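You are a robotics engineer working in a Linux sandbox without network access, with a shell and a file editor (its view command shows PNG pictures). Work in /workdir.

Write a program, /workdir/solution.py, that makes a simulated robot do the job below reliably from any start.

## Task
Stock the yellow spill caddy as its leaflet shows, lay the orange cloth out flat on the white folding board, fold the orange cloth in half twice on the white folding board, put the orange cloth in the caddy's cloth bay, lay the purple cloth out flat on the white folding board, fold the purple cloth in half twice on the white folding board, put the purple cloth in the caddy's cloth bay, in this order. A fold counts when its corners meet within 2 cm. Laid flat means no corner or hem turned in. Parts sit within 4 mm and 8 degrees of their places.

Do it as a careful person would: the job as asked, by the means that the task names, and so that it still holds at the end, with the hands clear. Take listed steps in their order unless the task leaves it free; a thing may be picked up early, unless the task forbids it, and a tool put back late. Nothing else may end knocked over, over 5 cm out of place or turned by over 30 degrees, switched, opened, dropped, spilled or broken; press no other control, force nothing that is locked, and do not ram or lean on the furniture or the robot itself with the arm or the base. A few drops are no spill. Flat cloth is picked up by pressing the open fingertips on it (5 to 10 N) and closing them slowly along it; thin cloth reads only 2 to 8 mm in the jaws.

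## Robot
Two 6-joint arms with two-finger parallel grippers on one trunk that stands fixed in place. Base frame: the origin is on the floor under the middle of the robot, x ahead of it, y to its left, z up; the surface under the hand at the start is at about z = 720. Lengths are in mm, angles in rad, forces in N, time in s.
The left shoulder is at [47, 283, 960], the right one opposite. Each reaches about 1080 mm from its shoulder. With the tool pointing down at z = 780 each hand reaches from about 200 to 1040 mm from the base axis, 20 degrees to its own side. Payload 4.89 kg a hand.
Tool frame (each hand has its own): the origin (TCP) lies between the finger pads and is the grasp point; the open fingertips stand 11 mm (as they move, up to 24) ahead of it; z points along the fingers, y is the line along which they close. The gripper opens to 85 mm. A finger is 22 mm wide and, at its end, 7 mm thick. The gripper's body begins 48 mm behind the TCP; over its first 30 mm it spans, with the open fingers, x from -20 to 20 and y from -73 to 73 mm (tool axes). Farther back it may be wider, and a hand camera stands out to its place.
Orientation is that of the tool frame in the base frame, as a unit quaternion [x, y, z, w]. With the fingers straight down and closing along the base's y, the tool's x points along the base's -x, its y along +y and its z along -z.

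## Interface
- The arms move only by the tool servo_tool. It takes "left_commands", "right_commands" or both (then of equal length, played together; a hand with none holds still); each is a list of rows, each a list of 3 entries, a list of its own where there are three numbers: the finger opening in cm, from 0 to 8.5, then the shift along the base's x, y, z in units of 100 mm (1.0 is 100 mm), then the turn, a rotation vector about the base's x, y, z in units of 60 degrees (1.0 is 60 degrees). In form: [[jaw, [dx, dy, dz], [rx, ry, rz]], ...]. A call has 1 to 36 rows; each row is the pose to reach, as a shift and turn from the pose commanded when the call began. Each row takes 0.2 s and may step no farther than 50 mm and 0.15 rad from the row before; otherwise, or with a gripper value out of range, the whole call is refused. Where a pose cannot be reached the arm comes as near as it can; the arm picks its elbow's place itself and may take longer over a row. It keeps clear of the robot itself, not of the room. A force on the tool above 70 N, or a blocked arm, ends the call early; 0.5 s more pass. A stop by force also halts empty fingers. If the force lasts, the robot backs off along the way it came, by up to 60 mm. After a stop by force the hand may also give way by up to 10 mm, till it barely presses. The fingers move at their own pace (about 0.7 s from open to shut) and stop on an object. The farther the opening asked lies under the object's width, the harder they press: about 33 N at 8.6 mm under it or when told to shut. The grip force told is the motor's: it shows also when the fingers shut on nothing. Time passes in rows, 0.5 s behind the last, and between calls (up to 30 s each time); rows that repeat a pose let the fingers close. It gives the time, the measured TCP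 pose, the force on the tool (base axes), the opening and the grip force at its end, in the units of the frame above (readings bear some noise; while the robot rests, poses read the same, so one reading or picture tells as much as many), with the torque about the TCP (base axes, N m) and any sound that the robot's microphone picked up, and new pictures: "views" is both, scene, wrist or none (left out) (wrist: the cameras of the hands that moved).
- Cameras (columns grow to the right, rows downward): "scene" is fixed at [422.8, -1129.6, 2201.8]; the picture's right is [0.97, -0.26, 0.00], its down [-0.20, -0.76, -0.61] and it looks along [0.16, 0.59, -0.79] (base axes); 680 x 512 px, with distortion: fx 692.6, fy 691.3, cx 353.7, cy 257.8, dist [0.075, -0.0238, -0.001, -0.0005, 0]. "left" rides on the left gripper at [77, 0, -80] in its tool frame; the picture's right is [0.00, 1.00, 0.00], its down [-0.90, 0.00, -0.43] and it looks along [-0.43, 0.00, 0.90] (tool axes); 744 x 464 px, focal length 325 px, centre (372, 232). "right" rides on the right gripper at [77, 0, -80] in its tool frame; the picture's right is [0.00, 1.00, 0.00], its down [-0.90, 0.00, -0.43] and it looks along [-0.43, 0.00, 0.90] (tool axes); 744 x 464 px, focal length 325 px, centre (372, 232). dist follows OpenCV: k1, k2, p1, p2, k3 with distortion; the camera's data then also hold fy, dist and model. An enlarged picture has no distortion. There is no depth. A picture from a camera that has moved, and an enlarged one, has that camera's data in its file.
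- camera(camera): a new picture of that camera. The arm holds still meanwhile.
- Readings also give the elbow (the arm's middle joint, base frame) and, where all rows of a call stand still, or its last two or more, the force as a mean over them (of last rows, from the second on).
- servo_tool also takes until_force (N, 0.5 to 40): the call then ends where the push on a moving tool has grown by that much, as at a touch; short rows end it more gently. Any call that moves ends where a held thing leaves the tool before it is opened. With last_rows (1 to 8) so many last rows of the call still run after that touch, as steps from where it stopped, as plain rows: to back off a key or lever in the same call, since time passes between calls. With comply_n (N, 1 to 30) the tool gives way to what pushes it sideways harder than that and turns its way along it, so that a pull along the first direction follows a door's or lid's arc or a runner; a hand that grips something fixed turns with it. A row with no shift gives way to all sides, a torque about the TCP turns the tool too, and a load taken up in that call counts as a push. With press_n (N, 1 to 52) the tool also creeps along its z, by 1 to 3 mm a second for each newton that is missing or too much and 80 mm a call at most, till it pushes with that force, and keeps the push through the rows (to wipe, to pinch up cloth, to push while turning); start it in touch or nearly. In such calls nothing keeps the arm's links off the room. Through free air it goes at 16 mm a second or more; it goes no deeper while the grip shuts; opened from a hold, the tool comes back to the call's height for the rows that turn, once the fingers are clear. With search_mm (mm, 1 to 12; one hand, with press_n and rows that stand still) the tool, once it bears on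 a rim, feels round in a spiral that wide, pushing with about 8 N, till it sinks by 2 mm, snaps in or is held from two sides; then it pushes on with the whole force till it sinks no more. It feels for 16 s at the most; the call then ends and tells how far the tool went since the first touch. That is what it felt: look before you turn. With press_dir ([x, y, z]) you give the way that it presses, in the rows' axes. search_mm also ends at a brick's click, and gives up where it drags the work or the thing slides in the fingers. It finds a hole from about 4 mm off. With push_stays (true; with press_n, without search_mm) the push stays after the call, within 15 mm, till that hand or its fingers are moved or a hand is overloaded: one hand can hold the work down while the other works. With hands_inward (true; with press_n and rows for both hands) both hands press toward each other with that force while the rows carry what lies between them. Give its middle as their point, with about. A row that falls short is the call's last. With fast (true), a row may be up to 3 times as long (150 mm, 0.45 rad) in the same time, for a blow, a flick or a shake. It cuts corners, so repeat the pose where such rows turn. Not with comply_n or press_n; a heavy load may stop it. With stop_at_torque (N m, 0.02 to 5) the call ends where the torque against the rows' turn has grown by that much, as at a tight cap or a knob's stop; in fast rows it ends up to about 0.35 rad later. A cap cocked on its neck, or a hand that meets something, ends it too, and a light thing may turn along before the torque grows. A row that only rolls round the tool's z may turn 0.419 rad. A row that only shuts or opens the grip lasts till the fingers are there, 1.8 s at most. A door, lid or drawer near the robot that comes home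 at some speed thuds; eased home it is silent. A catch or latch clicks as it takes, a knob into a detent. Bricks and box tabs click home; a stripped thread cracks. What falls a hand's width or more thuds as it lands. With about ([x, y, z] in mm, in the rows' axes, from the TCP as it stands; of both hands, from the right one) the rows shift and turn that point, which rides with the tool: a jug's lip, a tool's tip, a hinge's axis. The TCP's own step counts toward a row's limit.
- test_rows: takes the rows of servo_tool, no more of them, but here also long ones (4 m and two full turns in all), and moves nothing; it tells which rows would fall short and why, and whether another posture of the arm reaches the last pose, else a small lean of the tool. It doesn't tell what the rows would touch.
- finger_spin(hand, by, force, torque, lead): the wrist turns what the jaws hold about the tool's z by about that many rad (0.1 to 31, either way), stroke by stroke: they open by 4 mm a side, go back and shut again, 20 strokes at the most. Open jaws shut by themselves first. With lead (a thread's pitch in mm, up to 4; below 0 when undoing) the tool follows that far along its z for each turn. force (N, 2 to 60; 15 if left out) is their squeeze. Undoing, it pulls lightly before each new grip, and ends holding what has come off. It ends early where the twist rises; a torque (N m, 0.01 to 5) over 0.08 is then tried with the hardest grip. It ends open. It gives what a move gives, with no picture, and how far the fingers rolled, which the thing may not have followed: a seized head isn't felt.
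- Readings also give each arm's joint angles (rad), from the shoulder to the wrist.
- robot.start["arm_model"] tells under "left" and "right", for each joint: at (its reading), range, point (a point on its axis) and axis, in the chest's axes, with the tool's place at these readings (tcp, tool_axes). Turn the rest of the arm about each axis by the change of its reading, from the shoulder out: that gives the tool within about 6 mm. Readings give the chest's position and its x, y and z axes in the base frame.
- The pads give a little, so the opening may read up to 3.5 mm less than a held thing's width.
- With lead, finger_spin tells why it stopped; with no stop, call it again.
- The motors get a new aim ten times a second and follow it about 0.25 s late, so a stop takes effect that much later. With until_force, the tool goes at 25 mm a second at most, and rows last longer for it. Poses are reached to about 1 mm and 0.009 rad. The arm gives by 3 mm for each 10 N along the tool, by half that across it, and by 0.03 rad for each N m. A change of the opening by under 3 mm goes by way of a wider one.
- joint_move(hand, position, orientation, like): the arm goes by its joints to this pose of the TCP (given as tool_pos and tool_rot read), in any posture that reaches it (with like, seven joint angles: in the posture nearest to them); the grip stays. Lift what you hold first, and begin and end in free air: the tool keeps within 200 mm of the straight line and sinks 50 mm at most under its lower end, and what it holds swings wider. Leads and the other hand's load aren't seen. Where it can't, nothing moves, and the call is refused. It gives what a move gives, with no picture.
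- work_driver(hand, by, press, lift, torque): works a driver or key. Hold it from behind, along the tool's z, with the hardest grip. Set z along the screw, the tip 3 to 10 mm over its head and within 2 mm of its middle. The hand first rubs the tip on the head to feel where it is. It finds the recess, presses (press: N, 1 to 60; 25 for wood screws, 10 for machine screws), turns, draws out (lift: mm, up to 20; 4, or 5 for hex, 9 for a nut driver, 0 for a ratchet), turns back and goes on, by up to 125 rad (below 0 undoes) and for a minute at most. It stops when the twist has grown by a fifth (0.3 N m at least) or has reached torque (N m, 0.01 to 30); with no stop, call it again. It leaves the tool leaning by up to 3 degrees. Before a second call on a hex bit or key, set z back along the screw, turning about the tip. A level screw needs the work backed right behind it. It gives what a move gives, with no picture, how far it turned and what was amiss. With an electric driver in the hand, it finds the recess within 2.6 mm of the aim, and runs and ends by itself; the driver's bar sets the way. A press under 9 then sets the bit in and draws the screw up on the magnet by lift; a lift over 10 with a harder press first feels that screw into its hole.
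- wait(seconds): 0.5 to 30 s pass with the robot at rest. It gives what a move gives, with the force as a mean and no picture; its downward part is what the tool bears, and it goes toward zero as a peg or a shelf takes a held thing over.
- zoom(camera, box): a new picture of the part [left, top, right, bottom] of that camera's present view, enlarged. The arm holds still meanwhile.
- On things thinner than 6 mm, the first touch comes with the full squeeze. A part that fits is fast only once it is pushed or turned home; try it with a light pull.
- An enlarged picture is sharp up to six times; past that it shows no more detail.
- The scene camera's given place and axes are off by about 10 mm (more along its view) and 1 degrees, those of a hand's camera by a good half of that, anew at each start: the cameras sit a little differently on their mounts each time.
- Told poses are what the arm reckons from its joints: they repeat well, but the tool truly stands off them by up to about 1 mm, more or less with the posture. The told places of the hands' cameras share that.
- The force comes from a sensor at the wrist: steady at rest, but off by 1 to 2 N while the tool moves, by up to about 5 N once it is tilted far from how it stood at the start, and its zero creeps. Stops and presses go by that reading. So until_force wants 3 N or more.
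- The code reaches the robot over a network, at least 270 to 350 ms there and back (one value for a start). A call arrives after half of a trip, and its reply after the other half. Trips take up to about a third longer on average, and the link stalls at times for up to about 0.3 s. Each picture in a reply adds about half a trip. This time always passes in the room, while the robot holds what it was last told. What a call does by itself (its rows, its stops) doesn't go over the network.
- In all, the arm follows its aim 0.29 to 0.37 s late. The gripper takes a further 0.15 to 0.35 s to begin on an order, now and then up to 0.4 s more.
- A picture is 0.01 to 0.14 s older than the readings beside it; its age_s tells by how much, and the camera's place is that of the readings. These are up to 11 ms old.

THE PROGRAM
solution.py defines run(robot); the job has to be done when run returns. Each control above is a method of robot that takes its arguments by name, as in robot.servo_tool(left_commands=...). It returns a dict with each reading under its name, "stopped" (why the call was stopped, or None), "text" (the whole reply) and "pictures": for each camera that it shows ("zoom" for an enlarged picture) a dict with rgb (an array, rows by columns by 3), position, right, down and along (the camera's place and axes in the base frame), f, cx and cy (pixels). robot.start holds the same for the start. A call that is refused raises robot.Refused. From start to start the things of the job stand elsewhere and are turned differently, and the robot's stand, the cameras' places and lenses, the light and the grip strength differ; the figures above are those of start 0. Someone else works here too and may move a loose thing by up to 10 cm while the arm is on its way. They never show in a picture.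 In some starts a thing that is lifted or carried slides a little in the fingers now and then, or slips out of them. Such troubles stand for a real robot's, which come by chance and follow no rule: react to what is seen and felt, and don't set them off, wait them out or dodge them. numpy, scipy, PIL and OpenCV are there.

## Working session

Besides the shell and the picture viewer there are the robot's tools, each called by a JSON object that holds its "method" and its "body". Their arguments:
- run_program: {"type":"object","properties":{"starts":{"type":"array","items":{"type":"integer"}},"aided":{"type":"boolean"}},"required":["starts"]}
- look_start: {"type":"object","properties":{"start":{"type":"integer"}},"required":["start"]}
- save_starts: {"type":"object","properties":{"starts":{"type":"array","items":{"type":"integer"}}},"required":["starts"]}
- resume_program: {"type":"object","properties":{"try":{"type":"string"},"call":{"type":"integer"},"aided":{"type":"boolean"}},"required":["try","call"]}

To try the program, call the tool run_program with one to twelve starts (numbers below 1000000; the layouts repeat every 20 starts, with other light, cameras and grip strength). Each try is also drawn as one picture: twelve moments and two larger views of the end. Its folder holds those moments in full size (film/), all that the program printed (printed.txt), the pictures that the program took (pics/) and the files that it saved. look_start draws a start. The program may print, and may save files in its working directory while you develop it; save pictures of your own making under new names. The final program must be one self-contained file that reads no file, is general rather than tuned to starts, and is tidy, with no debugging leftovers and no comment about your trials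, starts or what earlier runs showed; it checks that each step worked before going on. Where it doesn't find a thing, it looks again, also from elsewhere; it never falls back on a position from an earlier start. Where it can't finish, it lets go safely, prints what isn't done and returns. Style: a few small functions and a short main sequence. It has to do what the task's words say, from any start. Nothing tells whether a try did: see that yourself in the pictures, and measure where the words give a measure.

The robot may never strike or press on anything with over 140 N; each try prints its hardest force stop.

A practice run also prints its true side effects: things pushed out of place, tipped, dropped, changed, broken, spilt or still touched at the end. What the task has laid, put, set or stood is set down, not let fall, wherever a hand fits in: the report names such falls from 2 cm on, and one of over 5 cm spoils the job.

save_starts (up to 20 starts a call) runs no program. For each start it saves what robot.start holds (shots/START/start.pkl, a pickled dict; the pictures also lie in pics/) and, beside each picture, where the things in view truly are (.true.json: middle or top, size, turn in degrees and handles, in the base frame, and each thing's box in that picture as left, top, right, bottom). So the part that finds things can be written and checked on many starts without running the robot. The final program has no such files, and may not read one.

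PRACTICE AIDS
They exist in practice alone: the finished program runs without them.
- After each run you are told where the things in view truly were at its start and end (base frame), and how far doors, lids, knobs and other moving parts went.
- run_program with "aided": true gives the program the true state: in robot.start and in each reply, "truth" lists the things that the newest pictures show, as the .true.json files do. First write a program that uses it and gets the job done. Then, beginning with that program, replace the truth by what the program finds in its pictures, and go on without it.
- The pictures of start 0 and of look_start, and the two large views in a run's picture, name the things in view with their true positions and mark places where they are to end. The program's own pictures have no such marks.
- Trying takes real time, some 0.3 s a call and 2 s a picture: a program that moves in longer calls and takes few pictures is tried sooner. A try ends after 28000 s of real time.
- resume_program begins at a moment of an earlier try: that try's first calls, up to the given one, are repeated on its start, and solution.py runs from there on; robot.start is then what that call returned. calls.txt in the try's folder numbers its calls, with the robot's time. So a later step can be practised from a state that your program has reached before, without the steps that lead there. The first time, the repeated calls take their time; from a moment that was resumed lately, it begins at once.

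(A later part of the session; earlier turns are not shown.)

View /workdir/tmp/m.png

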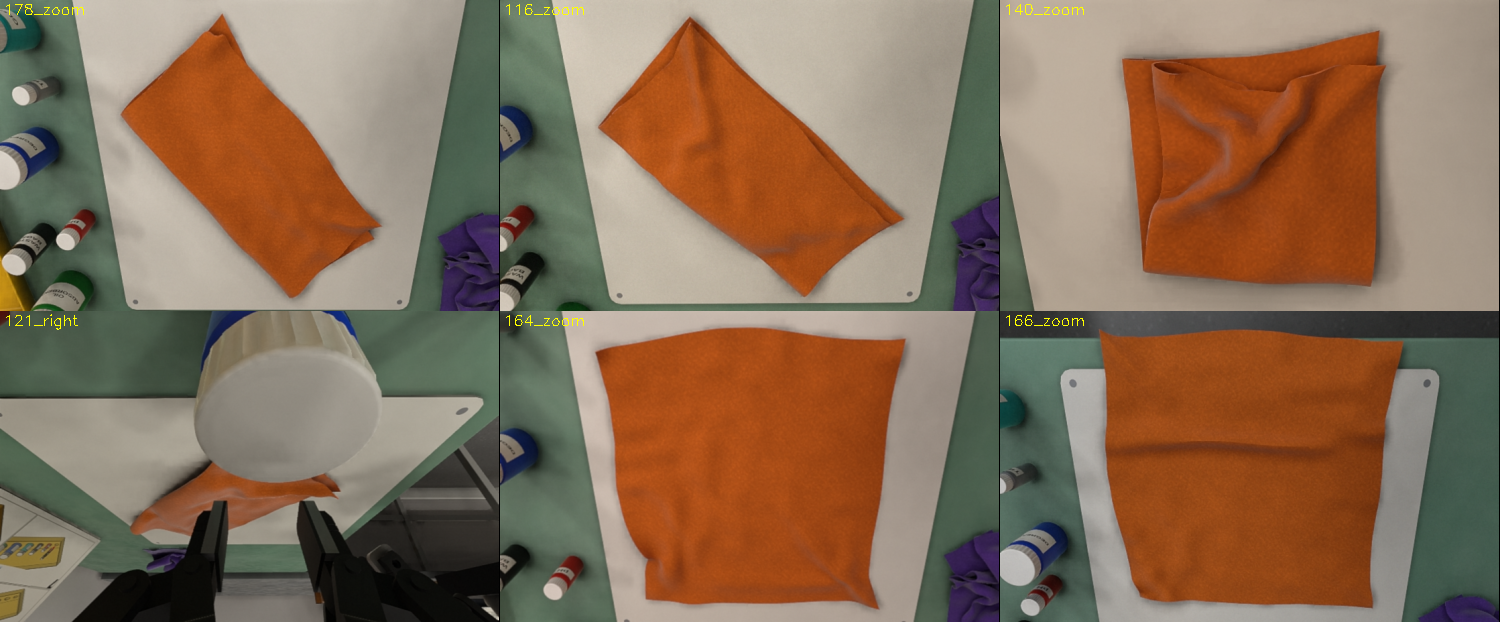

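```bash
cd /workdir && wc -l src/*.py && cat src/a_core.py src/e_sight.py
```

```text
  252 src/a_core.py
   67 src/b_calib.py
  208 src/c_parts.py
  284 src/d_stock.py
   36 src/dev.py
  118 src/e_sight.py
  267 src/f_cloth.py
  135 src/g_fold.py
 1367 total
"""Stock the spill caddy, then flatten, fold and stow the orange and the purple cloth.

Lengths are in mm and angles in degrees, in the robot's base frame.
"""
from collections import namedtuple
from itertools import combinations, permutations, product

import cv2
import numpy as np
from scipy.ndimage import gaussian_filter1d, minimum_filter1d
from scipy.optimize import least_squares
from scipy.spatial.transform import Rotation as Rot

HANDS = ('left', 'right')
SIDE = {'left': 1, 'right': -1}
SHOULDER = {hand: np.array([60.0, 420 * SIDE[hand], 960]) for hand in HANDS}
TABLE_Z = 720.0
TABLE_EDGE = 575.0
BOARD_Z = 723.0
BOARD_SIZE = 360.0
DOT_RADIUS = 237.5
SAFE_Z = 875.0
UP = np.array([0.0, 0.0, 1.0])
CAMERA_AT = np.array([77.0, 0.0, -80.0])
CAMERA_ALONG = np.array([-0.43, 0.0, 0.903])


class Failed(Exception):
    """A step did not do what it should."""


# ---------------------------------------------------------------- geometry

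def unit(v):
    return np.asarray(v, float) / np.linalg.norm(v)


def heading(v):
    return np.degrees(np.arctan2(v[1], v[0]))


def toward(angle):
    return np.array([np.cos(np.radians(angle)), np.sin(np.radians(angle))])


def wrap(angle, period=360):
    return (angle + period / 2) % period - period / 2


def ramp(value, zero, one):
    return np.clip((value - zero) / (one - zero), 0, 1)


def at(xy, z):
    return np.array([xy[0], xy[1], z], float)


def spin(angle):
    return Rot.from_euler('z', angle, degrees=True)


def ori(yaw=0.0, lean=0.0):
    """Fingers down, the camera behind them as seen along yaw, the tips leaning ahead by lean."""
    return spin(yaw) * Rot.from_euler('y', 180 - lean, degrees=True)


def tip_length(jaw):
    """How far the fingertips stand ahead of the TCP at this opening."""
    return float(np.interp(jaw, [10, 25, 40, 60, 72, 85], [24, 23.7, 22.3, 18.5, 15.2, 10.7]))


def posture(hand, pos, rot):
    """How far the arm is stretched at this pose, and how far its last joint is rolled."""
    axis = rot.apply(UP)
    wrist = np.asarray(pos) - 242 * axis - SHOULDER[hand]
    offset = np.degrees(np.arcsin(min(1, 134 / np.linalg.norm(wrist[:2]))))
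    out = at(toward(heading(wrist) + SIDE[hand] * offset), 0)
    link = unit(np.cross(axis, np.cross(UP, out)))
    end = wrist - 100 * link
    return np.hypot(end @ out, end[2]), heading(-rot.inv().apply(link))


def in_reach(hand, pos, rot):
    stretch, roll = posture(hand, pos, rot)
    return stretch < 803 and abs(roll) < 171


def drawn_in(hand, pos, rot):
    """This position, or the nearest one toward the shoulder that does not overstretch the arm."""
    inward = at(unit(SHOULDER[hand][:2] - pos[:2]), 0)
    return next(p for p in pos + np.arange(0, 600, 3)[:, None] * inward if posture(hand, p, rot)[0] < 806)


def turn_of(hand, pos, rot):
    """The tool's swing from straight down and its yaw, counted so that it never passes the wrist's stop."""
    swing = Rot.align_vectors([rot.apply(UP)], [-UP])[0]
    pan = heading(pos - SHOULDER[hand]) + 10 * SIDE[hand]
    yaw = pan + wrap(heading((swing.inv() * rot).apply([-1, 0, 0])) - pan)
    return np.r_[swing.as_rotvec(degrees=True)[:2], yaw]


# ---------------------------------------------------------------- pictures

class View:
    """A hand camera's picture, with its mount error and colour cast taken out."""

    def __init__(self, picture, mount=np.zeros(6), gain=np.ones(3)):
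        told = np.array([picture['right'], picture['down'], picture['along']], float).T
        self.picture = picture
        self.centre = np.asarray(picture['position']) + told @ mount[:3]
        self.axes = told @ Rot.from_rotvec(mount[3:], degrees=True).as_matrix()
        self.lens = np.array([[picture['f'], 0, picture['cx'] - 0.5],
                              [0, picture['f'], picture['cy'] - 0.5], [0, 0, 1]])
        self.gain = gain

    def pixel(self, points):
        p = (np.asarray(points, float) - self.centre) @ self.axes @ self.lens.T
        return p[..., :2] / np.maximum(p[..., 2:], 1e-6)

    def point(self, pixels, z):
        """Where the rays through these pixels meet the level z."""
        pixels = np.asarray(pixels, float)
        rays = np.insert(pixels, 2, 1, axis=-1) @ np.linalg.inv(self.lens).T @ self.axes.T
        return self.centre + rays * (z - self.centre[2]) / rays[..., 2:]

    def shows(self, pixels):
        """Which pixels of a whole picture are inside it and clear of the open fingers."""
        col, row = np.abs(pixels[..., 0] - 372), pixels[..., 1]
        return (col < 370) & (row > 1) & (row < np.where(col > 75, 265 + np.maximum(col - 190, 0) * 0.5, 430))

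    def sample(self, points):
        """Colours (0 to 1, the board near 0.8) at a grid of points; black outside the picture."""
        px = self.pixel(points).astype(np.float32)
        rgb = cv2.remap(self.picture['rgb'].astype(np.float32), px[..., 0], px[..., 1], cv2.INTER_LINEAR)
        return rgb * (self.gain / 255).astype(np.float32)


class Plan:
    """A view redrawn from straight above on the level z; columns run along x, rows along y."""

    def __init__(self, view, centre, half, z, scale=1.0):
        self.scale = scale
        self.origin = np.asarray(centre[:2], float) - half
        steps = np.arange(0, 2 * half, scale)
        x, y = np.meshgrid(self.origin[0] + steps, self.origin[1] + steps)
        self.rgb = view.sample(np.dstack([x, y, np.full_like(x, z)]))

    def xy(self, pixels):
        return self.origin + np.asarray(pixels, float) * self.scale

    def px(self, xy):
        return (np.asarray(xy, float)[..., :2] - self.origin) / self.scale


def disc(radius):
    size = 2 * int(round(radius)) + 1
    return cv2.getStructuringElement(cv2.MORPH_ELLIPSE, (size, size))


def outlines(mask):
    """Outer contours of a mask, the largest first."""
    found = cv2.findContours(mask.astype(np.uint8), cv2.RETR_EXTERNAL, cv2.CHAIN_APPROX_NONE)[0]
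    return [c[:, 0] for c in sorted(found, key=cv2.contourArea, reverse=True)]


# ---------------------------------------------------------------- arms

class Arms:
    """Moves the hands to absolute poses and keeps the newest readings."""

    def __init__(self, robot):
        self.robot = robot
        self.note(robot.start)
        self.jaw = {h: 0.0 if self.read(h, 'finger_force') > 8 else min(85.0, self.width(h)) for h in HANDS}
        self.mount = {h: np.zeros(6) for h in HANDS}
        self.gain = {h: np.ones(3) for h in HANDS}

    def note(self, reply):
        self.reply = reply
        self.pos = {h: self.read(h, 'tool_pos') for h in HANDS}
        self.rot = {h: Rot.from_quat(self.read(h, 'tool_rot')) for h in HANDS}

    def read(self, hand, name):
        return np.array(self.reply[f'{hand}_{name}'], float)

    def width(self, hand):
        return float(self.read(hand, 'grip_width'))

    def play(self, paths, **options):
        """Plays one list of (position, rotation, opening) a hand; tells whether a touch ended it."""
        for first in range(0, len(next(iter(paths.values()))), 36):
            rows = {h: path[first:first + 36] for h, path in paths.items()}
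            commands = {f'{h}_commands': [[jaw / 10, ((pos - self.pos[h]) / 100).tolist(),
                                           ((rot * self.rot[h].inv()).as_rotvec(degrees=True) / 60).tolist()]
                                          for pos, rot, jaw in rows[h]] for h in rows}
            self.note(self.robot.servo_tool(**commands, **options))
            self.jaw.update({h: rows[h][-1][2] for h in rows})
            if 'out of reach' in self.reply['text']:
                raise Failed('a pose was out of reach')
            if self.reply['stopped']:
                if 'until_force' in options or 'search_mm' in options:
                    return True
                raise Failed(f"a move was stopped ({self.reply['stopped']})")
        return False

    def go(self, goals, step=40, hold=0, **options):
        """Moves through the goals: one (position, rotation, opening) a hand, or a list; None keeps."""
        goals = {h: g if isinstance(g, list) else [g] for h, g in goals.items()}
        paths = {h: [(self.pos[h], self.rot[h], self.jaw[h])] for h in goals}
        for leg in zip(*goals.values()):
            starts, changes, jaws = {}, {}, {}
            for h, goal in zip(goals, leg):
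                pos, rot, jaws[h] = (old if new is None else new for old, new in zip(paths[h][-1], goal))
                starts[h] = np.r_[paths[h][-1][0], turn_of(h, *paths[h][-1][:2])]
                changes[h] = np.r_[pos, turn_of(h, np.asarray(pos), rot)] - starts[h]
            count = 1 + int(max(max(np.linalg.norm(c[:3]) / step, np.linalg.norm(c[3:]) / 7) for c in changes.values()))
            for h in goals:
                for state in starts[h] + np.arange(1, count + 1)[:, None] / count * changes[h]:
                    rot = Rot.from_rotvec([*state[3:5], 0], degrees=True) * ori(state[5])
                    paths[h].append((drawn_in(h, state[:3], rot), rot, jaws[h]))
        return self.play({h: path[1:] + path[-1:] * hold for h, path in paths.items()}, **options)

    def look(self, hand, box=None):
        if box is None:
            picture = self.robot.camera(camera=hand)['pictures'][hand]
        else:
            picture = self.robot.zoom(camera=hand, box=[int(b) for b in box])['pictures']['zoom']
        return View(picture, self.mount[hand], self.gain[hand])


def look_at(arms, hand, target, distance, yaw, lean, sight=CAMERA_ALONG):
    """Takes a picture with the target on this line of sight, leaning more if need be; an empty hand opens for it."""
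    for more in range(0, 40, 4):
        rot = ori(yaw, lean + more)
        pos = np.asarray(target) - rot.apply(CAMERA_AT + distance * sight)
        if in_reach(hand, pos, rot):
            break
    arms.go({hand: (at(pos, max(pos[2], SAFE_Z)), rot, 85 if arms.jaw[hand] else 0)}, hold=1)
    return arms.look(hand)


def park(arms, *hands):
    """Takes the hands straight up and then out of the way."""
    arms.go({h: [(at(arms.pos[h], max(arms.pos[h][2], SAFE_Z + 20)), None, None),
                 ([600, 400 * SIDE[h], 980], ori(), 85)] for h in hands})


def make_way(arms, hand):
    """Parks the other hand, unless it is out of this one's way already."""
    other = HANDS[hand == 'left']
    if arms.pos[other][1] * SIDE[other] < 380 or arms.pos[other][0] > 620:
        park(arms, other)


# ---------------------------------------------------------------- seeing the cloths

CLOTH_SIZE = 280.0
ABOVE_FINGERS = np.array([-0.154, 0.0, 0.988])
# A colour belongs to the cloth if all rows of its tests weigh it above zero.
Cloth = namedtuple('Cloth', 'name tests')
CLOTHS = [Cloth('orange cloth', [(1, -1.6, 0), (1, 0, -1.6), (-0.1, 1, -0.8)]),
          Cloth('purple cloth', [(0, -1.3, 1), (1, -1, 0), (-0.9, 0, 1)])]
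# A point of the outline: the bearing into the cloth, the angle between its edges, and how much of its tip is missing.
Corner = namedtuple('Corner', 'xy inward angle blunt')


def cloth_outline(view, cloth, centre, half, z=BOARD_Z + 2, least=2500):
    """The outline of the cloth's largest patch, in steps of 1 mm and anticlockwise; None if none shows."""
    plan = Plan(view, centre, half, z, min(1.0, half / 160))
    rgb = cv2.GaussianBlur(plan.rgb, (0, 0), 1)
    mask = (rgb @ np.float32(cloth.tests).T).min(axis=2) > 0.004
    mask = cv2.morphologyEx(mask.astype(np.uint8), cv2.MORPH_CLOSE, disc(2))
    found = outlines(cv2.morphologyEx(mask, cv2.MORPH_OPEN, disc(1)))
    if not found or cv2.contourArea(found[0]) * plan.scale ** 2 < least:
        return None
    ring = gaussian_filter1d(plan.xy(found[0][::-1]), 1.2, axis=0, mode='wrap')
    way = np.r_[0, np.cumsum(np.linalg.norm(np.diff(ring, axis=0), axis=1))]
    return np.array([np.interp(np.arange(0, way[-1]), way, column) for column in ring.T]).T


def area(outline):
    return cv2.contourArea(np.float32(outline))


def middle_of(outline):
    m = cv2.moments(np.float32(outline)[:, None])
    return np.array([m['m10'], m['m01']]) / m['m00']


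def corners_of(outline, reach=26):
    """The outline's pointed places, anticlockwise."""
    ahead, behind = np.roll(outline, -reach, axis=0) - outline, np.roll(outline, reach, axis=0) - outline
    angles = (heading(behind.T) - heading(ahead.T)) % 360
    corners = []
    for i in np.flatnonzero((angles < 135) & (angles == minimum_filter1d(angles, 2 * reach, mode='wrap'))):
        edges = [outline[(i + way * np.arange(5, reach + 5)) % len(outline)] for way in (1, -1)]
        a, b = (unit(edge[-8:].mean(axis=0) - edge[:8].mean(axis=0)) for edge in edges)
        along = np.linalg.lstsq(np.c_[a, -b], edges[1].mean(axis=0) - edges[0].mean(axis=0), rcond=None)[0][0]
        tip = edges[0].mean(axis=0) + along * a
        blunt = np.linalg.norm(outline - tip, axis=1).min()
        corners.append(Corner(tip if blunt < 6 else outline[i], heading(a + b), (heading(b) - heading(a)) % 360, blunt))
    return corners


def enlarged(arms, hand, view, outline):
    """An enlarged picture of the part of the view that holds this outline."""
    pixels = view.pixel(np.insert(outline, 2, BOARD_Z, axis=1))
    return arms.look(hand, np.clip([*pixels.min(axis=0) - 12, *pixels.max(axis=0) + 12], 0, [744, 464] * 2))


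def find_cloth(arms, cloth, near):
    """A view of the cloth from above and its outline, looking at this place first and then all over the table."""
    for spot in (near, [800, 320], [800, -400], [800, 0]):
        for last in (False, False, True):
            hand = 'left' if spot[1] > -140 else 'right'
            make_way(arms, hand)
            view = look_at(arms, hand, at(spot, BOARD_Z), 540, 0, -5, ABOVE_FINGERS)
            outline = cloth_outline(view, cloth, [820, spot[1]], 400)
            if outline is None:
                break
            whole = view.shows(view.pixel(np.insert(outline, 2, BOARD_Z, axis=1))[:, None] + [[0, -4], [0, 4]]).all()
            if last or whole and abs(middle_of(outline)[1] - spot[1]) < 120:
                closer = enlarged(arms, hand, view, outline)
                sharp = cloth_outline(closer, cloth, middle_of(outline), np.ptp(outline, axis=0).max())
                return (view, outline) if sharp is None else (closer, sharp)
            spot = middle_of(outline)
    raise Failed(f'the {cloth.name} was not found')


def corner_near(view, cloth, corner, within):
    """The outermost corner near this one that a view from close by shows; this one itself if only cloth shows there."""
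    outline = cloth_outline(view, cloth, corner.xy, within + 45, least=400)
    if outline is None or np.linalg.norm(outline - corner.xy, axis=1).min() > within:
        raise Failed(f'the {cloth.name} is not where it should be')
    near = [c for c in corners_of(outline, 22) if np.linalg.norm(c.xy - corner.xy) < within and abs(wrap(c.inward - corner.inward)) < 50]
    print('   close look', corner.xy, [(c.xy, round(c.inward), round(c.angle), round(c.blunt, 1)) for c in near])
    return min(near, key=lambda c: c.xy @ toward(corner.inward), default=corner)


def doubt(view, outline, corner):
    """Under 1 for one of the cloth's own corners lying free; more if it is wide, blunt or crossed by a fold."""
    plan = Plan(view, corner.xy + 30 * toward(corner.inward), 40, BOARD_Z + 2)
    shade = cv2.GaussianBlur(np.log(plan.rgb.max(axis=2) + 0.03), (0, 0), 1.2)
    inside = cv2.fillPoly(np.zeros(shade.shape, np.uint8), [np.int32(plan.px(outline))], 1)
    depth = np.linalg.norm(plan.xy(np.indices(shade.shape).T) - corner.xy, axis=2)
    slope = np.abs(np.dstack(np.gradient(shade)[::-1]) @ toward(corner.inward))
    crease = np.sort(slope * cv2.erode(inside, disc(5)) * ramp(depth, 58, 22), axis=None)[-40]
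    return (max(corner.angle - 90, 0) / 15 + max(70 - corner.angle, 0) / 40
            + corner.blunt / 3.5 * ramp(corner.angle, 45, 80) + crease / 0.022)


def four_corners(outline):
    """The corners of a four-sided outline, anticlockwise from the near right one; None for another shape."""
    corners = corners_of(outline)
    if len(corners) < 4:
        return None
    corners = max(combinations(corners, 4), key=lambda four: area([c.xy for c in four]))
    first = np.argmin([c.xy @ toward(45) for c in corners])
    return corners[first:] + corners[:first]


def sides_of(corners):
    points = np.array([c.xy for c in corners])
    return np.linalg.norm(np.roll(points, -1, axis=0) - points, axis=1)


def bulge(outline, corners):
    """How far the outline strays from the straight lines between its corners."""
    polygon = np.float32([c.xy for c in corners])
    return max(abs(cv2.pointPolygonTest(polygon, tuple(p), True)) for p in outline[::4])
```

```bash
cd /workdir && cat src/f_cloth.py
```

```text
# ---------------------------------------------------------------- pinching cloth

BITE = 21.0
CORNER_JAW = 38.0
GATHER = 11.0
TAUT_SPAN = 220.0


def tip_pose(xy, z, rot, jaw):
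    """The goal that puts the middle of the fingertips over xy and their lowest edge at z."""
    slant = np.abs(rot.as_matrix()[2])
    return at(xy, z + 9 * slant[0] + (jaw / 2 + 5) * slant[1]) - rot.apply(tip_length(jaw) * UP), rot, jaw


def upright_enough(hand, xy, yaw, best=0):
    """The rotation at this yaw, leaning as nearly by best as may be, with which the hand reaches the place; or None."""
    rots = (ori(yaw, lean) for lean in sorted(range(-27, 34, 3), key=lambda lean: abs(lean - best)))
    return next((rot for rot in rots if all(in_reach(hand, *tip_pose(xy, z, rot, 0)[:2]) for z in (TABLE_Z, 800))), None)


def rub(arms, drifts, jaw, force):
    """Presses the fingertips on the cloth, and slowly brings the jaws to this opening while the hands drift."""
    arms.go({h: (None, None, None) for h in drifts}, hold=2, press_n=force)
    show(arms, '   press')
    shares = np.minimum(np.arange(1, 11) / 7, 1)
    arms.play({h: [(arms.pos[h] + at(share * np.asarray(drift), 0) + arms.rot[h].apply([0.15 * (row % 2), 0, 0]),
                    arms.rot[h], arms.jaw[h] + share * (jaw - arms.jaw[h])) for row, share in enumerate(shares)]
               for h, drift in drifts.items()}, press_n=force)
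    show(arms, '   rubbed')


def pinch(arms, spots, jaw, z, force):
    """Pinches up the cloth; spots gives each hand its place, rotation and drift."""
    arms.go({h: [tip_pose(xy, z + rise, rot, jaw) for rise in (40, 3)] for h, (xy, rot, _) in spots.items()}, step=30)
    rub(arms, {h: spot[2] for h, spot in spots.items()}, 0, force)
    arms.go({h: (arms.pos[h] + 5 * UP, None, 0) for h in spots}, hold=2)
    slack = [h for h in spots if arms.read(h, 'finger_force') < 18]
    if slack:
        arms.play({h: [(arms.pos[h], arms.rot[h], opening) for opening in (arms.width(h) + 3.2, 0)] for h in slack})
    show(arms, '   pinched')


def rise(arms, hands):
    arms.go({h: (at(arms.pos[h], max(arms.pos[h][2], 810)), None, None) for h in hands}, step=25)


class Hold:
    """The hands that pinch a cloth, moved as one; facing is the bearing from them into the cloth."""

    def __init__(self, arms, hands, facing):
        tips = {h: arms.pos[h] + arms.rot[h].apply(tip_length(0) * UP) for h in hands}
        self.arms, self.facing, self.tilt = arms, facing, 0
        self.xy = np.mean(list(tips.values()), axis=0)[:2]
        self.height = min(tip[2] for tip in tips.values()) - BOARD_Z
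        self.offset = {h: spin(-facing).apply(tips[h] - at(self.xy, 0))[:2] for h in hands}
        self.rot = {h: spin(-facing) * arms.rot[h] for h in hands}
        self.check()

    def check(self):
        if min(self.arms.width(h) for h in self.rot) < 0.4:
            raise Failed('the cloth is not in the fingers')

    def pose(self, hand, x, y, facing, height, tilt):
        rot = Rot.from_euler('yz', [-tilt, facing], degrees=True) * self.rot[hand]
        return tip_pose([x, y] + spin(facing).apply(at(self.offset[hand], 0))[:2], BOARD_Z + height, rot, 0)

    def go(self, *stations, **options):
        """Moves through stations of (place, facing, height over the board, tilt of the tips toward the cloth)."""
        states = [np.r_[self.xy, self.facing, self.height, self.tilt]]
        for xy, facing, height, tilt in stations:
            turn = wrap(facing - states[-1][2])
            states += list(np.linspace(states[-1], [*xy, states[-1][2] + turn, height, tilt], 2 + int(abs(turn) / 20))[1:])
        self.xy, (self.facing, self.height, self.tilt) = states[-1][:2], states[-1][2:]
        touched = self.arms.go({h: [self.pose(h, *state) for state in states[1:]] for h in self.rot}, **options)
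        show(self.arms, '   moved')
        if DEBUG.get('views'): [self.arms.look(h) for h in self.rot]
        self.check()
        return touched

    def widen(self, span):
        """Moves the hands apart to this span, or till the cloth is taut between them."""
        self.offset = {h: span / 2 * unit(offset) for h, offset in self.offset.items()}
        if self.go((self.xy, self.facing, self.height, self.tilt), step=1.5, until_force=3):
            reached = Hold(self.arms, HANDS, self.facing).offset
            self.offset = {h: offset - 2 * unit(offset) for h, offset in reached.items()}


def bite_at(corner):
    return corner.xy + 1.4 * BITE * toward(corner.inward)


def pinch_corners(arms, cloth, corners, lean=0):
    """Pinches up a corner with each of these hands, the ridge along its diagonal, after a look from close by."""
    rots = {h: upright_enough(h, bite_at(c), c.inward, lean) for h, c in corners.items()}
    if any(rot is None for rot in rots.values()):
        raise Failed(f'a corner of the {cloth.name} is out of reach')
    arms.go({h: (at(arms.pos[h], max(arms.pos[h][2], SAFE_Z)), None, None) for h in corners})
    arms.go({h: [tip_pose(c.xy + ahead * toward(c.inward), z, rots[h], CORNER_JAW) for ahead, z in ((-lean, SAFE_Z), (25 - lean, 795))]
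             for h, c in corners.items()}, hold=1)
    corners = {h: c._replace(xy=corner_near(arms.look(h), cloth, c, 20).xy) for h, c in corners.items()}
    middle = np.mean([c.xy for c in corners.values()], axis=0)
    drifts = {h: GATHER * unit(middle - c.xy) if len(corners) == 2 else 3 * toward(c.inward) for h, c in corners.items()}
    pinch(arms, {h: (bite_at(c), rots[h], drifts[h]) for h, c in corners.items()}, CORNER_JAW, BOARD_Z + 2, 8)


def set_down(hold, xy):
    """Lands the held corners and lets go of them."""
    hold.go((xy, hold.facing, 5, min(hold.tilt, 0)), step=18)
    hold.arms.go({h: (None, None, 30) for h in hold.rot}, hold=3)


def stroke_out(arms, hands):
    """Flattens the ridges of two corners just let go, by drawing them outward under the opening fingertips."""
    inward = {h: unit(arms.rot[h].apply([-1, 0, 0]) * [1, 1, 0]) for h in hands}
    arms.go({h: (arms.pos[h] + 14 * inward[h] + 2 * UP, None, None) for h in hands})
    rub(arms, {h: -16 * inward[h] for h in hands}, 54, 3)
    rise(arms, hands)


# ---------------------------------------------------------------- laying a cloth flat

def on_board(outline, board):
    return np.abs(outline - board).max() < BOARD_SIZE / 2 + 5


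def lies_flat(outline, board):
    """Whether the cloth shows its full size, four whole corners and straight hems, square on the board."""
    corners = four_corners(outline)
    if corners is None:
        return False
    print('   flat?', round(area(outline) / CLOTH_SIZE ** 2, 3), sides_of(corners), round(bulge(outline, corners), 1),
          [(round(c.angle), round(c.blunt, 1)) for c in corners])
    return (area(outline) > 0.895 * CLOTH_SIZE ** 2 and sides_of(corners).min() > CLOTH_SIZE - 22
            and all(c.blunt < 6.5 and c.angle < 110 for c in corners) and bulge(outline, corners) < 20
            and on_board(outline, board) and abs(wrap(heading(corners[3].xy - corners[0].xy) - 90)) < 20)


def can_pinch(hand, corner):
    return (corner.xy[1] * SIDE[hand] > -215 and bite_at(corner)[0] > TABLE_EDGE + 12
            and upright_enough(hand, bite_at(corner), corner.inward) is not None)


def best_pair(outline, rated):
    """Of these (doubt, corner), the two that are likeliest the ends of the far or the near hem, and the way they face."""
    options = []
    for (left_doubt, left), (right_doubt, right) in permutations(rated, 2):
        hem, span = heading(left.xy - right.xy), np.linalg.norm(left.xy - right.xy)
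        turn = np.sign((middle_of(outline) - right.xy) @ toward(hem + 90))
        skew = max(abs(wrap(left.inward - hem - 135 * turn)), abs(wrap(right.inward - hem - 45 * turn)))
        if 130 < span < CLOTH_SIZE + 12 and abs(wrap(hem - 90)) < 55 and skew < 60 and can_pinch('left', left):
            pair = {'left': left, 'right': right}
            if within_grasp(pair) or can_pinch('left', right):
                options.append((left_doubt + right_doubt + skew / 40 - 0.5 * turn + (not within_grasp(pair)), pair, hem + 90 * turn))
    print('   pairs', [(round(c, 1), p['left'].xy.round(), p['right'].xy.round()) for c, p, _ in sorted(options, key=lambda o: o[0])[:3]])
    return min(options, key=lambda option: option[0], default=(None, None, None))[1:]


def within_grasp(pair):
    return all(can_pinch(h, pair[h]) for h in HANDS) and np.linalg.norm(pair['left'].xy - pair['right'].xy) > 190


def uncover(arms, hand, corner):
    """Pushes back the folds that lie on a corner, skimming over it with the shut fingertips."""
    rot = upright_enough(hand, bite_at(corner), corner.inward)
    way = ((0, SAFE_Z), (0, 760), (0, 727), (58, 728), (50, 790))
    arms.go({hand: [tip_pose(corner.xy + ahead * toward(corner.inward), z, rot, 12) for ahead, z in way]}, step=30)


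def fetch(arms, cloth, pair, board):
    """With the left hand, draws the right one of two corners away from the other and toward the board."""
    corner = pair['right']
    print('   FETCH')
    if DEBUG.get('uncover'): uncover(arms, 'left', corner)
    pinch_corners(arms, cloth, {'left': corner})
    hold = Hold(arms, ['left'], corner.inward)
    way = heading(pair['left'].xy - board + [110, 0])
    goal = pair['left'].xy - (CLOTH_SIZE - 35) * toward(way)
    hold.go((hold.xy, hold.facing, 25, 0), (goal, way + wrap(corner.inward - way) / 2, 25, 0), step=20)
    set_down(hold, goal)
    rise(arms, ['left'])


def spread(arms, cloth, pair, facing, board):
    """Holds the cloth taut by two corners and draws it onto the board: far corners over the table's edge, near ones toward it."""
    pinch_corners(arms, cloth, pair)
    hold, far = Hold(arms, HANDS, facing), abs(wrap(facing)) > 90
    print('   SPREAD', 'far' if far else 'near')
    hold.rot = {h: ori(45 * SIDE[h] * (1 if far else -1)) for h in HANDS}
    facing = 180 * far
    hold.go((hold.xy + 10 * toward(hold.facing), hold.facing, 70, 0), ((hold.xy + board) / 2 - [70, 0], facing, 220, 0),
            (board - [100, 0], facing, 320, 0))
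    hold.widen(TAUT_SPAN)
    way = (((-250, 290, 0), (-250, 120, 0), (-170, 70, 0), (90, 20, 0)) if far else
           ((170, 295, 25), (160, 265, 25), (50, 225, 18), (-115, 50, 0)))
    hold.go(*((board + [x, 0], facing, z, tilt) for x, z, tilt in way), step=28)
    set_down(hold, board + [112 if far else -170, 0])
    stroke_out(arms, HANDS)


def trail(hold, board):
    """Lays a cloth that one hand holds across the board, and lets go."""
    tilt = -22 if 'left' in hold.rot else -10
    hold.go((hold.xy, hold.facing, max(250, hold.height), 0), ((hold.xy + board + [-60, 170]) / 2, wrap(hold.facing) / 2 + 50, 330, 0),
            (board + [-60, 170], 100, 370, 0), (board + [-20, -60], 100, 70, tilt), step=30)
    set_down(hold, board + [0, -150])
    rise(hold.arms, list(hold.rot))


def drag(arms, cloth, rated, board):
    """Hangs the cloth by the likeliest of these (doubt, corner), so that its folds fall out, and trails it over the board."""
    options = [(doubted + 2 * (np.linalg.norm(corner.xy - board + [0, 170]) < 40) - SIDE[hand] * corner.xy[1] / 1000, hand, corner)
               for (doubted, corner), hand in product(rated, HANDS) if can_pinch(hand, corner)]
    if not options:
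        raise Failed(f'no corner of the {cloth.name} can be reached')
    _, hand, corner = min(options, key=lambda option: option[0])
    print('   DRAG', hand, corner)
    make_way(arms, hand)
    pinch_corners(arms, cloth, {hand: corner})
    trail(Hold(arms, [hand], corner.inward), board)


def sweep(arms, cloth, ends, board):
    """Takes a trailed cloth by both ends over the table's edge and back, so that a corner tucked under its side falls out."""
    print('   SWEEP')
    across = heading(ends['left'].xy - ends['right'].xy)
    pinch_corners(arms, cloth, {h: ends[h]._replace(inward=across + 90 + 90 * SIDE[h]) for h in HANDS})
    hold = Hold(arms, HANDS, across - 90)
    hold.go((hold.xy, hold.facing, 18, 0), ([TABLE_EDGE - 45, board[1] + 20], 0, 18, 0), step=24, hold=2)
    hold.go((board + [-60, 20], 0, 18, 0), (board + [40, 10], -18, 18, 0), step=24)
    set_down(hold, hold.xy)
    stroke_out(arms, HANDS)


def open_out(arms, cloth, view, outline, board, last_move, last_area):
    """Makes one move toward laying the cloth flat on the board, and gives that move."""
    rng = np.random.default_rng(int(arms.reply['time']))
    corners = corners_of(outline)
    rated = [(doubt(view, outline, corner) + rng.uniform(0, 0.4), corner) for corner in corners]
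    print('   rated', round(area(outline) / CLOTH_SIZE ** 2, 2), [(round(d, 1), c.xy.round()) for d, c in rated])
    stuck = last_move in (spread, fold) and area(outline) < min(0.75 * CLOTH_SIZE ** 2, 1.08 * last_area)
    pair, facing = best_pair(outline, [r for r in rated if not stuck and r[0] < (1.8 if last_move is drag else 6)])
    ends = {h: max(corners, key=lambda c: SIDE[h] * c.xy[1], default=None) for h in HANDS}
    if pair is not None and within_grasp(pair):
        spread(arms, cloth, pair, facing, board)
        return spread
    if pair is not None and not (last_move is fetch and area(outline) < 1.08 * last_area):
        fetch(arms, cloth, pair, board)
        return fetch
    if last_move is drag and corners and ends['left'].xy[1] - ends['right'].xy[1] > 270 and within_grasp(ends):
        sweep(arms, cloth, ends, board)
        return sweep
    drag(arms, cloth, rated, board)
    return drag


def let_go(arms, board):
    """Ends a failed move: a cloth that still hangs from a hand is laid on the board, and the hands are parked; tells whether one did."""
    holding = [h for h in HANDS if arms.jaw[h] == 0 and arms.width(h) > 0.4 and (arms.pos[h][2] > 810 or arms.pos[h][0] < 600)][:1]
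    free = [h for h in HANDS if h not in holding]
    arms.go({h: (None, None, max(30, arms.jaw[h])) for h in free}, hold=2)
    park(arms, *free)
    for h in holding:
        trail(Hold(arms, [h], heading(arms.rot[h].apply([-1, 0, 0]))), board)
        park(arms, h)
    return bool(holding)
```

```bash
cd /workdir && cat src/g_fold.py src/dev.py tmp/clothonly.py tmp/full.py res.sh build.sh
```

```text
# ---------------------------------------------------------------- folding

FIRST_SPINE = -42.0


def lay_lower_half(hold, cloth, pivot, width, way):
    """Draws the hanging cloth's end over the table's edge till its right corner is at the pivot, and swings it about that to face this way.

    Comes back over that end and gives its left and right corner, or None if they do not lie free."""
    def station(turn, ahead, height):
        return pivot + width / 2 * toward(turn + 90) + ahead * toward(turn), turn, height, abs(turn) * max(ahead - 100, 0) / 400

    edge = np.array([TABLE_EDGE - 45, pivot[1] + width / 2])
    hold.go((hold.xy, hold.facing, max(hold.height, 25), 0), (hold.xy + 30 * toward(hold.facing), hold.facing, 275, 0),
            (edge, 0, 275, 0), step=28, hold=2)
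    peek(hold.arms, 'hang')
    hold.go((edge, 0, 110, 0), *(station(share * way, 170 + 20 * share, 110) for share in (0, 0.5, 1)), step=20, hold=1)
    peek(hold.arms, 'dragged')
    hold.go(station(way, 150, 90), station(way, 85, 60), step=15, hold=1)
    places = [Corner(pivot + side * toward(way + 90), way + turn, 90, 0) for side, turn in ((width, -45), (0, 45))]
    lying = [corner_near(hold.arms.look(h), cloth, place, 70) for h, place in zip(HANDS, places)]
    whole = all(c is not place and c.angle < 112 and c.blunt < 7 for c, place in zip(lying, places))
    print('   lying', whole, round(np.linalg.norm(lying[0].xy - lying[1].xy) - width))
    return [c.xy for c in lying] if whole and abs(np.linalg.norm(lying[0].xy - lying[1].xy) - width) < 18 else None


def fold(arms, cloth, outline, facing, lean, pivot, way):
    """Hangs the cloth by the two corners that face this way, lays its other end down, and sets the held corners on the lying ones."""
    corners = sorted(four_corners(outline), key=lambda c: c.xy @ toward(facing))[:2]
    right, left = sorted(corners, key=lambda c: c.xy @ toward(facing + 90))
    facing, width = heading(left.xy - right.xy) - 90, np.linalg.norm(left.xy - right.xy)
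    pinch_corners(arms, cloth, {'left': left._replace(inward=facing - 45), 'right': right._replace(inward=facing + 45)}, lean)
    hold = Hold(arms, HANDS, facing)
    peek(arms, 'pinched')
    for _ in range(3):
        lying = lay_lower_half(hold, cloth, pivot, width, way)
        if lying is not None:
            break
    else:
        raise Failed(f'the end of the {cloth.name} does not lie flat')
    facing = heading(lying[0] - lying[1]) - 90
    target = (np.mean(lying, axis=0) if lean == 0 else lying[0] + width / 2 * toward(facing - 90)) + (BITE + 1) * toward(facing)
    hold.go((target + 8 * toward(facing), facing, 22, 0), (target, facing, 6, 0), step=15)
    peek(arms, 'landed')
    rub(arms, {h: GATHER * toward(facing + 90 * SIDE[h]) for h in HANDS}, CORNER_JAW + 4, 3)
    print('   FOLDED', lean, round(facing), lying)
    rise(arms, HANDS)


def fold_once(arms, cloth, outline, board):
    """Leaves the strip aslant, so that both hands can reach its end."""
    fold(arms, cloth, outline, 0, 0, board - [160, 40], FIRST_SPINE)


def fold_again(arms, cloth, outline, board):
    fold(arms, cloth, outline, FIRST_SPINE + 90, 30, board - [90, 100], 0)


def is_folded(outline, length):
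    """Whether the outline is that of the cloth folded to half its width and to this length."""
    corners = four_corners(outline)
    if corners is None:
        return False
    sides = np.sort(sides_of(corners))
    print('   folded?', length, round(area(outline) / (length * CLOTH_SIZE / 2), 3), sides, round(bulge(outline, corners), 1))
    return (np.abs(sides - [CLOTH_SIZE / 2, CLOTH_SIZE / 2, length, length]).max() < 20 and bulge(outline, corners) < 20
            and 0.8 < area(outline) / (length * CLOTH_SIZE / 2) < 1.12)


# ---------------------------------------------------------------- stowing

CARRY_JAW = 50.0


def in_bay(outline, caddy):
    offset = outline - caddy.place(0, BAY_ROW)
    return (np.abs(np.c_[offset @ toward(caddy.yaw), offset @ toward(caddy.yaw - 90)]) < BAY_HALF + 12).all()


def put_in_bay(arms, cloth, outline, caddy, along):
    """Takes the folded cloth by its last fold and draws it, trailing, over the caddy's wall into the bay."""
    middle, facing = middle_of(outline), caddy.yaw + 90
    out = 0 if middle[1] > -70 else facing - 180
    a, b = sorted((corner.xy for corner in four_corners(outline)), key=lambda xy: xy @ toward(out))[2:]
    out += wrap(heading(a - b) + 90 - out, 180)
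    line = outline[np.abs((outline - middle) @ toward(out + 90)) < 10]
    spot = middle + (((line - middle) @ toward(out)).max() - CARRY_JAW / 2 + 1) * toward(out)
    wall, end = BAY_ROW - BAY_HALF[1], caddy.place(along, BAY_ROW + BAY_HALF[1] - 46)
    farthest = max(end, caddy.place(along, wall - 40), key=lambda xy: np.linalg.norm(xy - SHOULDER['right'][:2]))
    rot = upright_enough('right', farthest, caddy.yaw)
    if rot is None:
        raise Failed('the bay is out of reach')
    rot = spin(out + 180 - facing) * rot
    make_way(arms, 'right')
    arms.go({'right': tip_pose(spot, 840, rot, CARRY_JAW)})
    pinch(arms, {'right': (spot, rot, 3 * toward(out))}, CARRY_JAW, BOARD_Z + 8, 10)
    hold = Hold(arms, ['right'], out + 180)
    way = [(caddy.place(along, wall + across), facing, z, 0) for across, z in ((-120, 25), (-40, 48), (40, 48))]
    way = [station for station in way if (station[0] - hold.xy) @ toward(facing) < 0]
    hold.go((hold.xy + 12 * toward(out), hold.facing, 20 if len(way) == 3 else 48, 0), *way, (end, facing, 22, -9), step=18)
    set_down(hold, end)
    rise(arms, ['right'])


def stow_cloth(arms, cloth, board, caddy, along):
    """Looks at the cloth again and again, each time making the next move that it is ready for."""
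    near, last_move, last_area, folds = [800, 320], None, 0, 0
    for _ in range(40):
        if arms.reply['time'] > DEBUG.get('cap', 1e9): raise Failed('time cap')
        try:
            view, outline = find_cloth(arms, cloth, near)
            near = board
            verdict('seen %d' % folds)
            if lies_flat(outline, board):
                folds, last_move = 1, fold
                fold_once(arms, cloth, outline, board)
            elif folds and is_folded(outline, CLOTH_SIZE):
                folds = 2
                fold_again(arms, cloth, outline, board)
            elif folds == 2 and is_folded(outline, CLOTH_SIZE / 2) and not DEBUG.get('again'):
                if in_bay(outline, caddy):
                    return caddy
                caddy = locate_caddy(arms)
                near = caddy.place(along, BAY_ROW)
                put_in_bay(arms, cloth, outline, caddy, along)
            else:
                folds = 0
                last_move = open_out(arms, cloth, view, outline, board, last_move, last_area)
            last_area = area(outline)
        except Failed as trouble:
            print('TROUBLE', cloth.name, trouble, arms.reply['time'])
            last_move = drag if let_go(arms, board) else last_move
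    raise Failed(f'the {cloth.name} is not folded in the bay')
import re


def show(A, tag=''):
    r = A.reply
    print(tag, 't=%.1f' % r['time'], *['%s %s F%s w%.1f g%.0f;' % (h[0], np.int32(np.round(r[h+'_tool_pos'])), np.int32(np.round(r[h+'_force'])), r[h+'_grip_width'], r[h+'_finger_force']) for h in HANDS if r[h+'_grip_width'] < 84], r['stopped'] or '')

np.set_printoptions(precision=1, suppress=True, linewidth=200)
_print = print
def print(*a, **k):
    with open('log.txt', 'a') as f:
        f.write(re.sub(r'(\.\d\d)\d+', r'\1', ' '.join(map(str, a)).replace('np.float64', '').replace('array', '')) + '\n')
    if a and str(a[0]).startswith(('Not done', 'DONE')): _print(*a, **k)

_look = Arms.look
def _peek(self, hand, box=None):
    r = self.robot.camera(camera=hand) if box is None else self.robot.zoom(camera=hand, box=[int(b) for b in box])
    for t in r.get('truth', []):
        if t['name'] == DEBUG.get('cloth'):
            c = np.array(t['own_corners']); DEBUG['true'] = t
            d = np.linalg.norm(c[:, None] - c[None], axis=2)[np.triu_indices(4, 1)]
            if DEBUG.get('lastc') == c.tolist(): continue
            DEBUG['lastc'] = c.tolist()
            print('      true', c.astype(int).tolist(), 'open', t['lies_open'], 'top', t['top_z'], 'd', d.round().astype(int))
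    return View(r['pictures'][hand if box is None else 'zoom'], self.mount[hand], self.gain[hand])
Arms.look = _peek

def verdict(tag):
    t = DEBUG.get('true')
    if t:
        c = np.array(t['own_corners']); d = np.linalg.norm(c[:, None] - c[None], axis=2)[np.triu_indices(4, 1)]
        print('==', tag, t['name'][:6], 'open', t['lies_open'], 'top', t['top_z'], np.sort(d).round().astype(int))

def peek(arms, tag, hand='left'):
    if DEBUG.get('cloth'):
        print('   peek', tag); arms.look(hand)

def run(robot):
    arms = Arms(robot); DEBUG.update(cap=400, again=True, uncover=int(abs(arms.pos['left'][0]) * 10) % 2, cloth='orange cloth')
    try:
        park(arms, *HANDS)
        board = np.mean([calibrate(arms, hand) for hand in HANDS], axis=0)
        print('UNCOVER', DEBUG['uncover']); print('CAL', board, arms.mount, arms.gain)
        stow_cloth(arms, CLOTHS[0], board, None, 78)
    except (Failed, robot.Refused) as trouble:
        print('ended', trouble)

def run(robot):
    global THICK_RIDGE
    arms = Arms(robot); DEBUG['cap'] = 1150
    variant = int(abs(arms.pos['left'][0]) * 10) % 4
    try:
        park(arms, *HANDS)
        board = np.mean([calibrate(arms, hand) for hand in HANDS], axis=0)
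        print('CAL', board, arms.mount, arms.gain)
        caddy = stock_caddy(arms)
        print('CADDY', caddy, arms.reply['time'])
        for cloth, along in zip(CLOTHS, (78, -78)):
            DEBUG['cloth'] = cloth.name; DEBUG.pop('true', None)
            THICK_RIDGE = [Ridge(56, 15, 9, 7), Ridge(42, 15, 9, 7), Ridge(56, 15, 5, 7), Ridge(42, 15, 5, 7)][variant % 4]
            print('VARIANT', cloth.name, THICK_RIDGE); variant += 1
            caddy = stow_cloth(arms, cloth, board, caddy, along)
            print('DONE', cloth.name, arms.reply['time'])
    except (Failed, robot.Refused) as trouble:
        print('Not done:', trouble)
    park(arms, *HANDS)
#!/bin/bash
# res.sh calfile cloth_index < body
(echo; echo "def run(robot):"; echo "    arms = Arms(robot); board = np.array([785., 30]); cloth = CLOTHS[$2]; DEBUG['cloth'] = cloth.name"; cat tmp/$1; cat -) | ./build.sh
#!/bin/bash
# build.sh: sources + dev helpers + the run() given on stdin
cd /workdir; cat src/[a-y]_*.py src/dev.py - > solution.py; python3 -m py_compile solution.py
```

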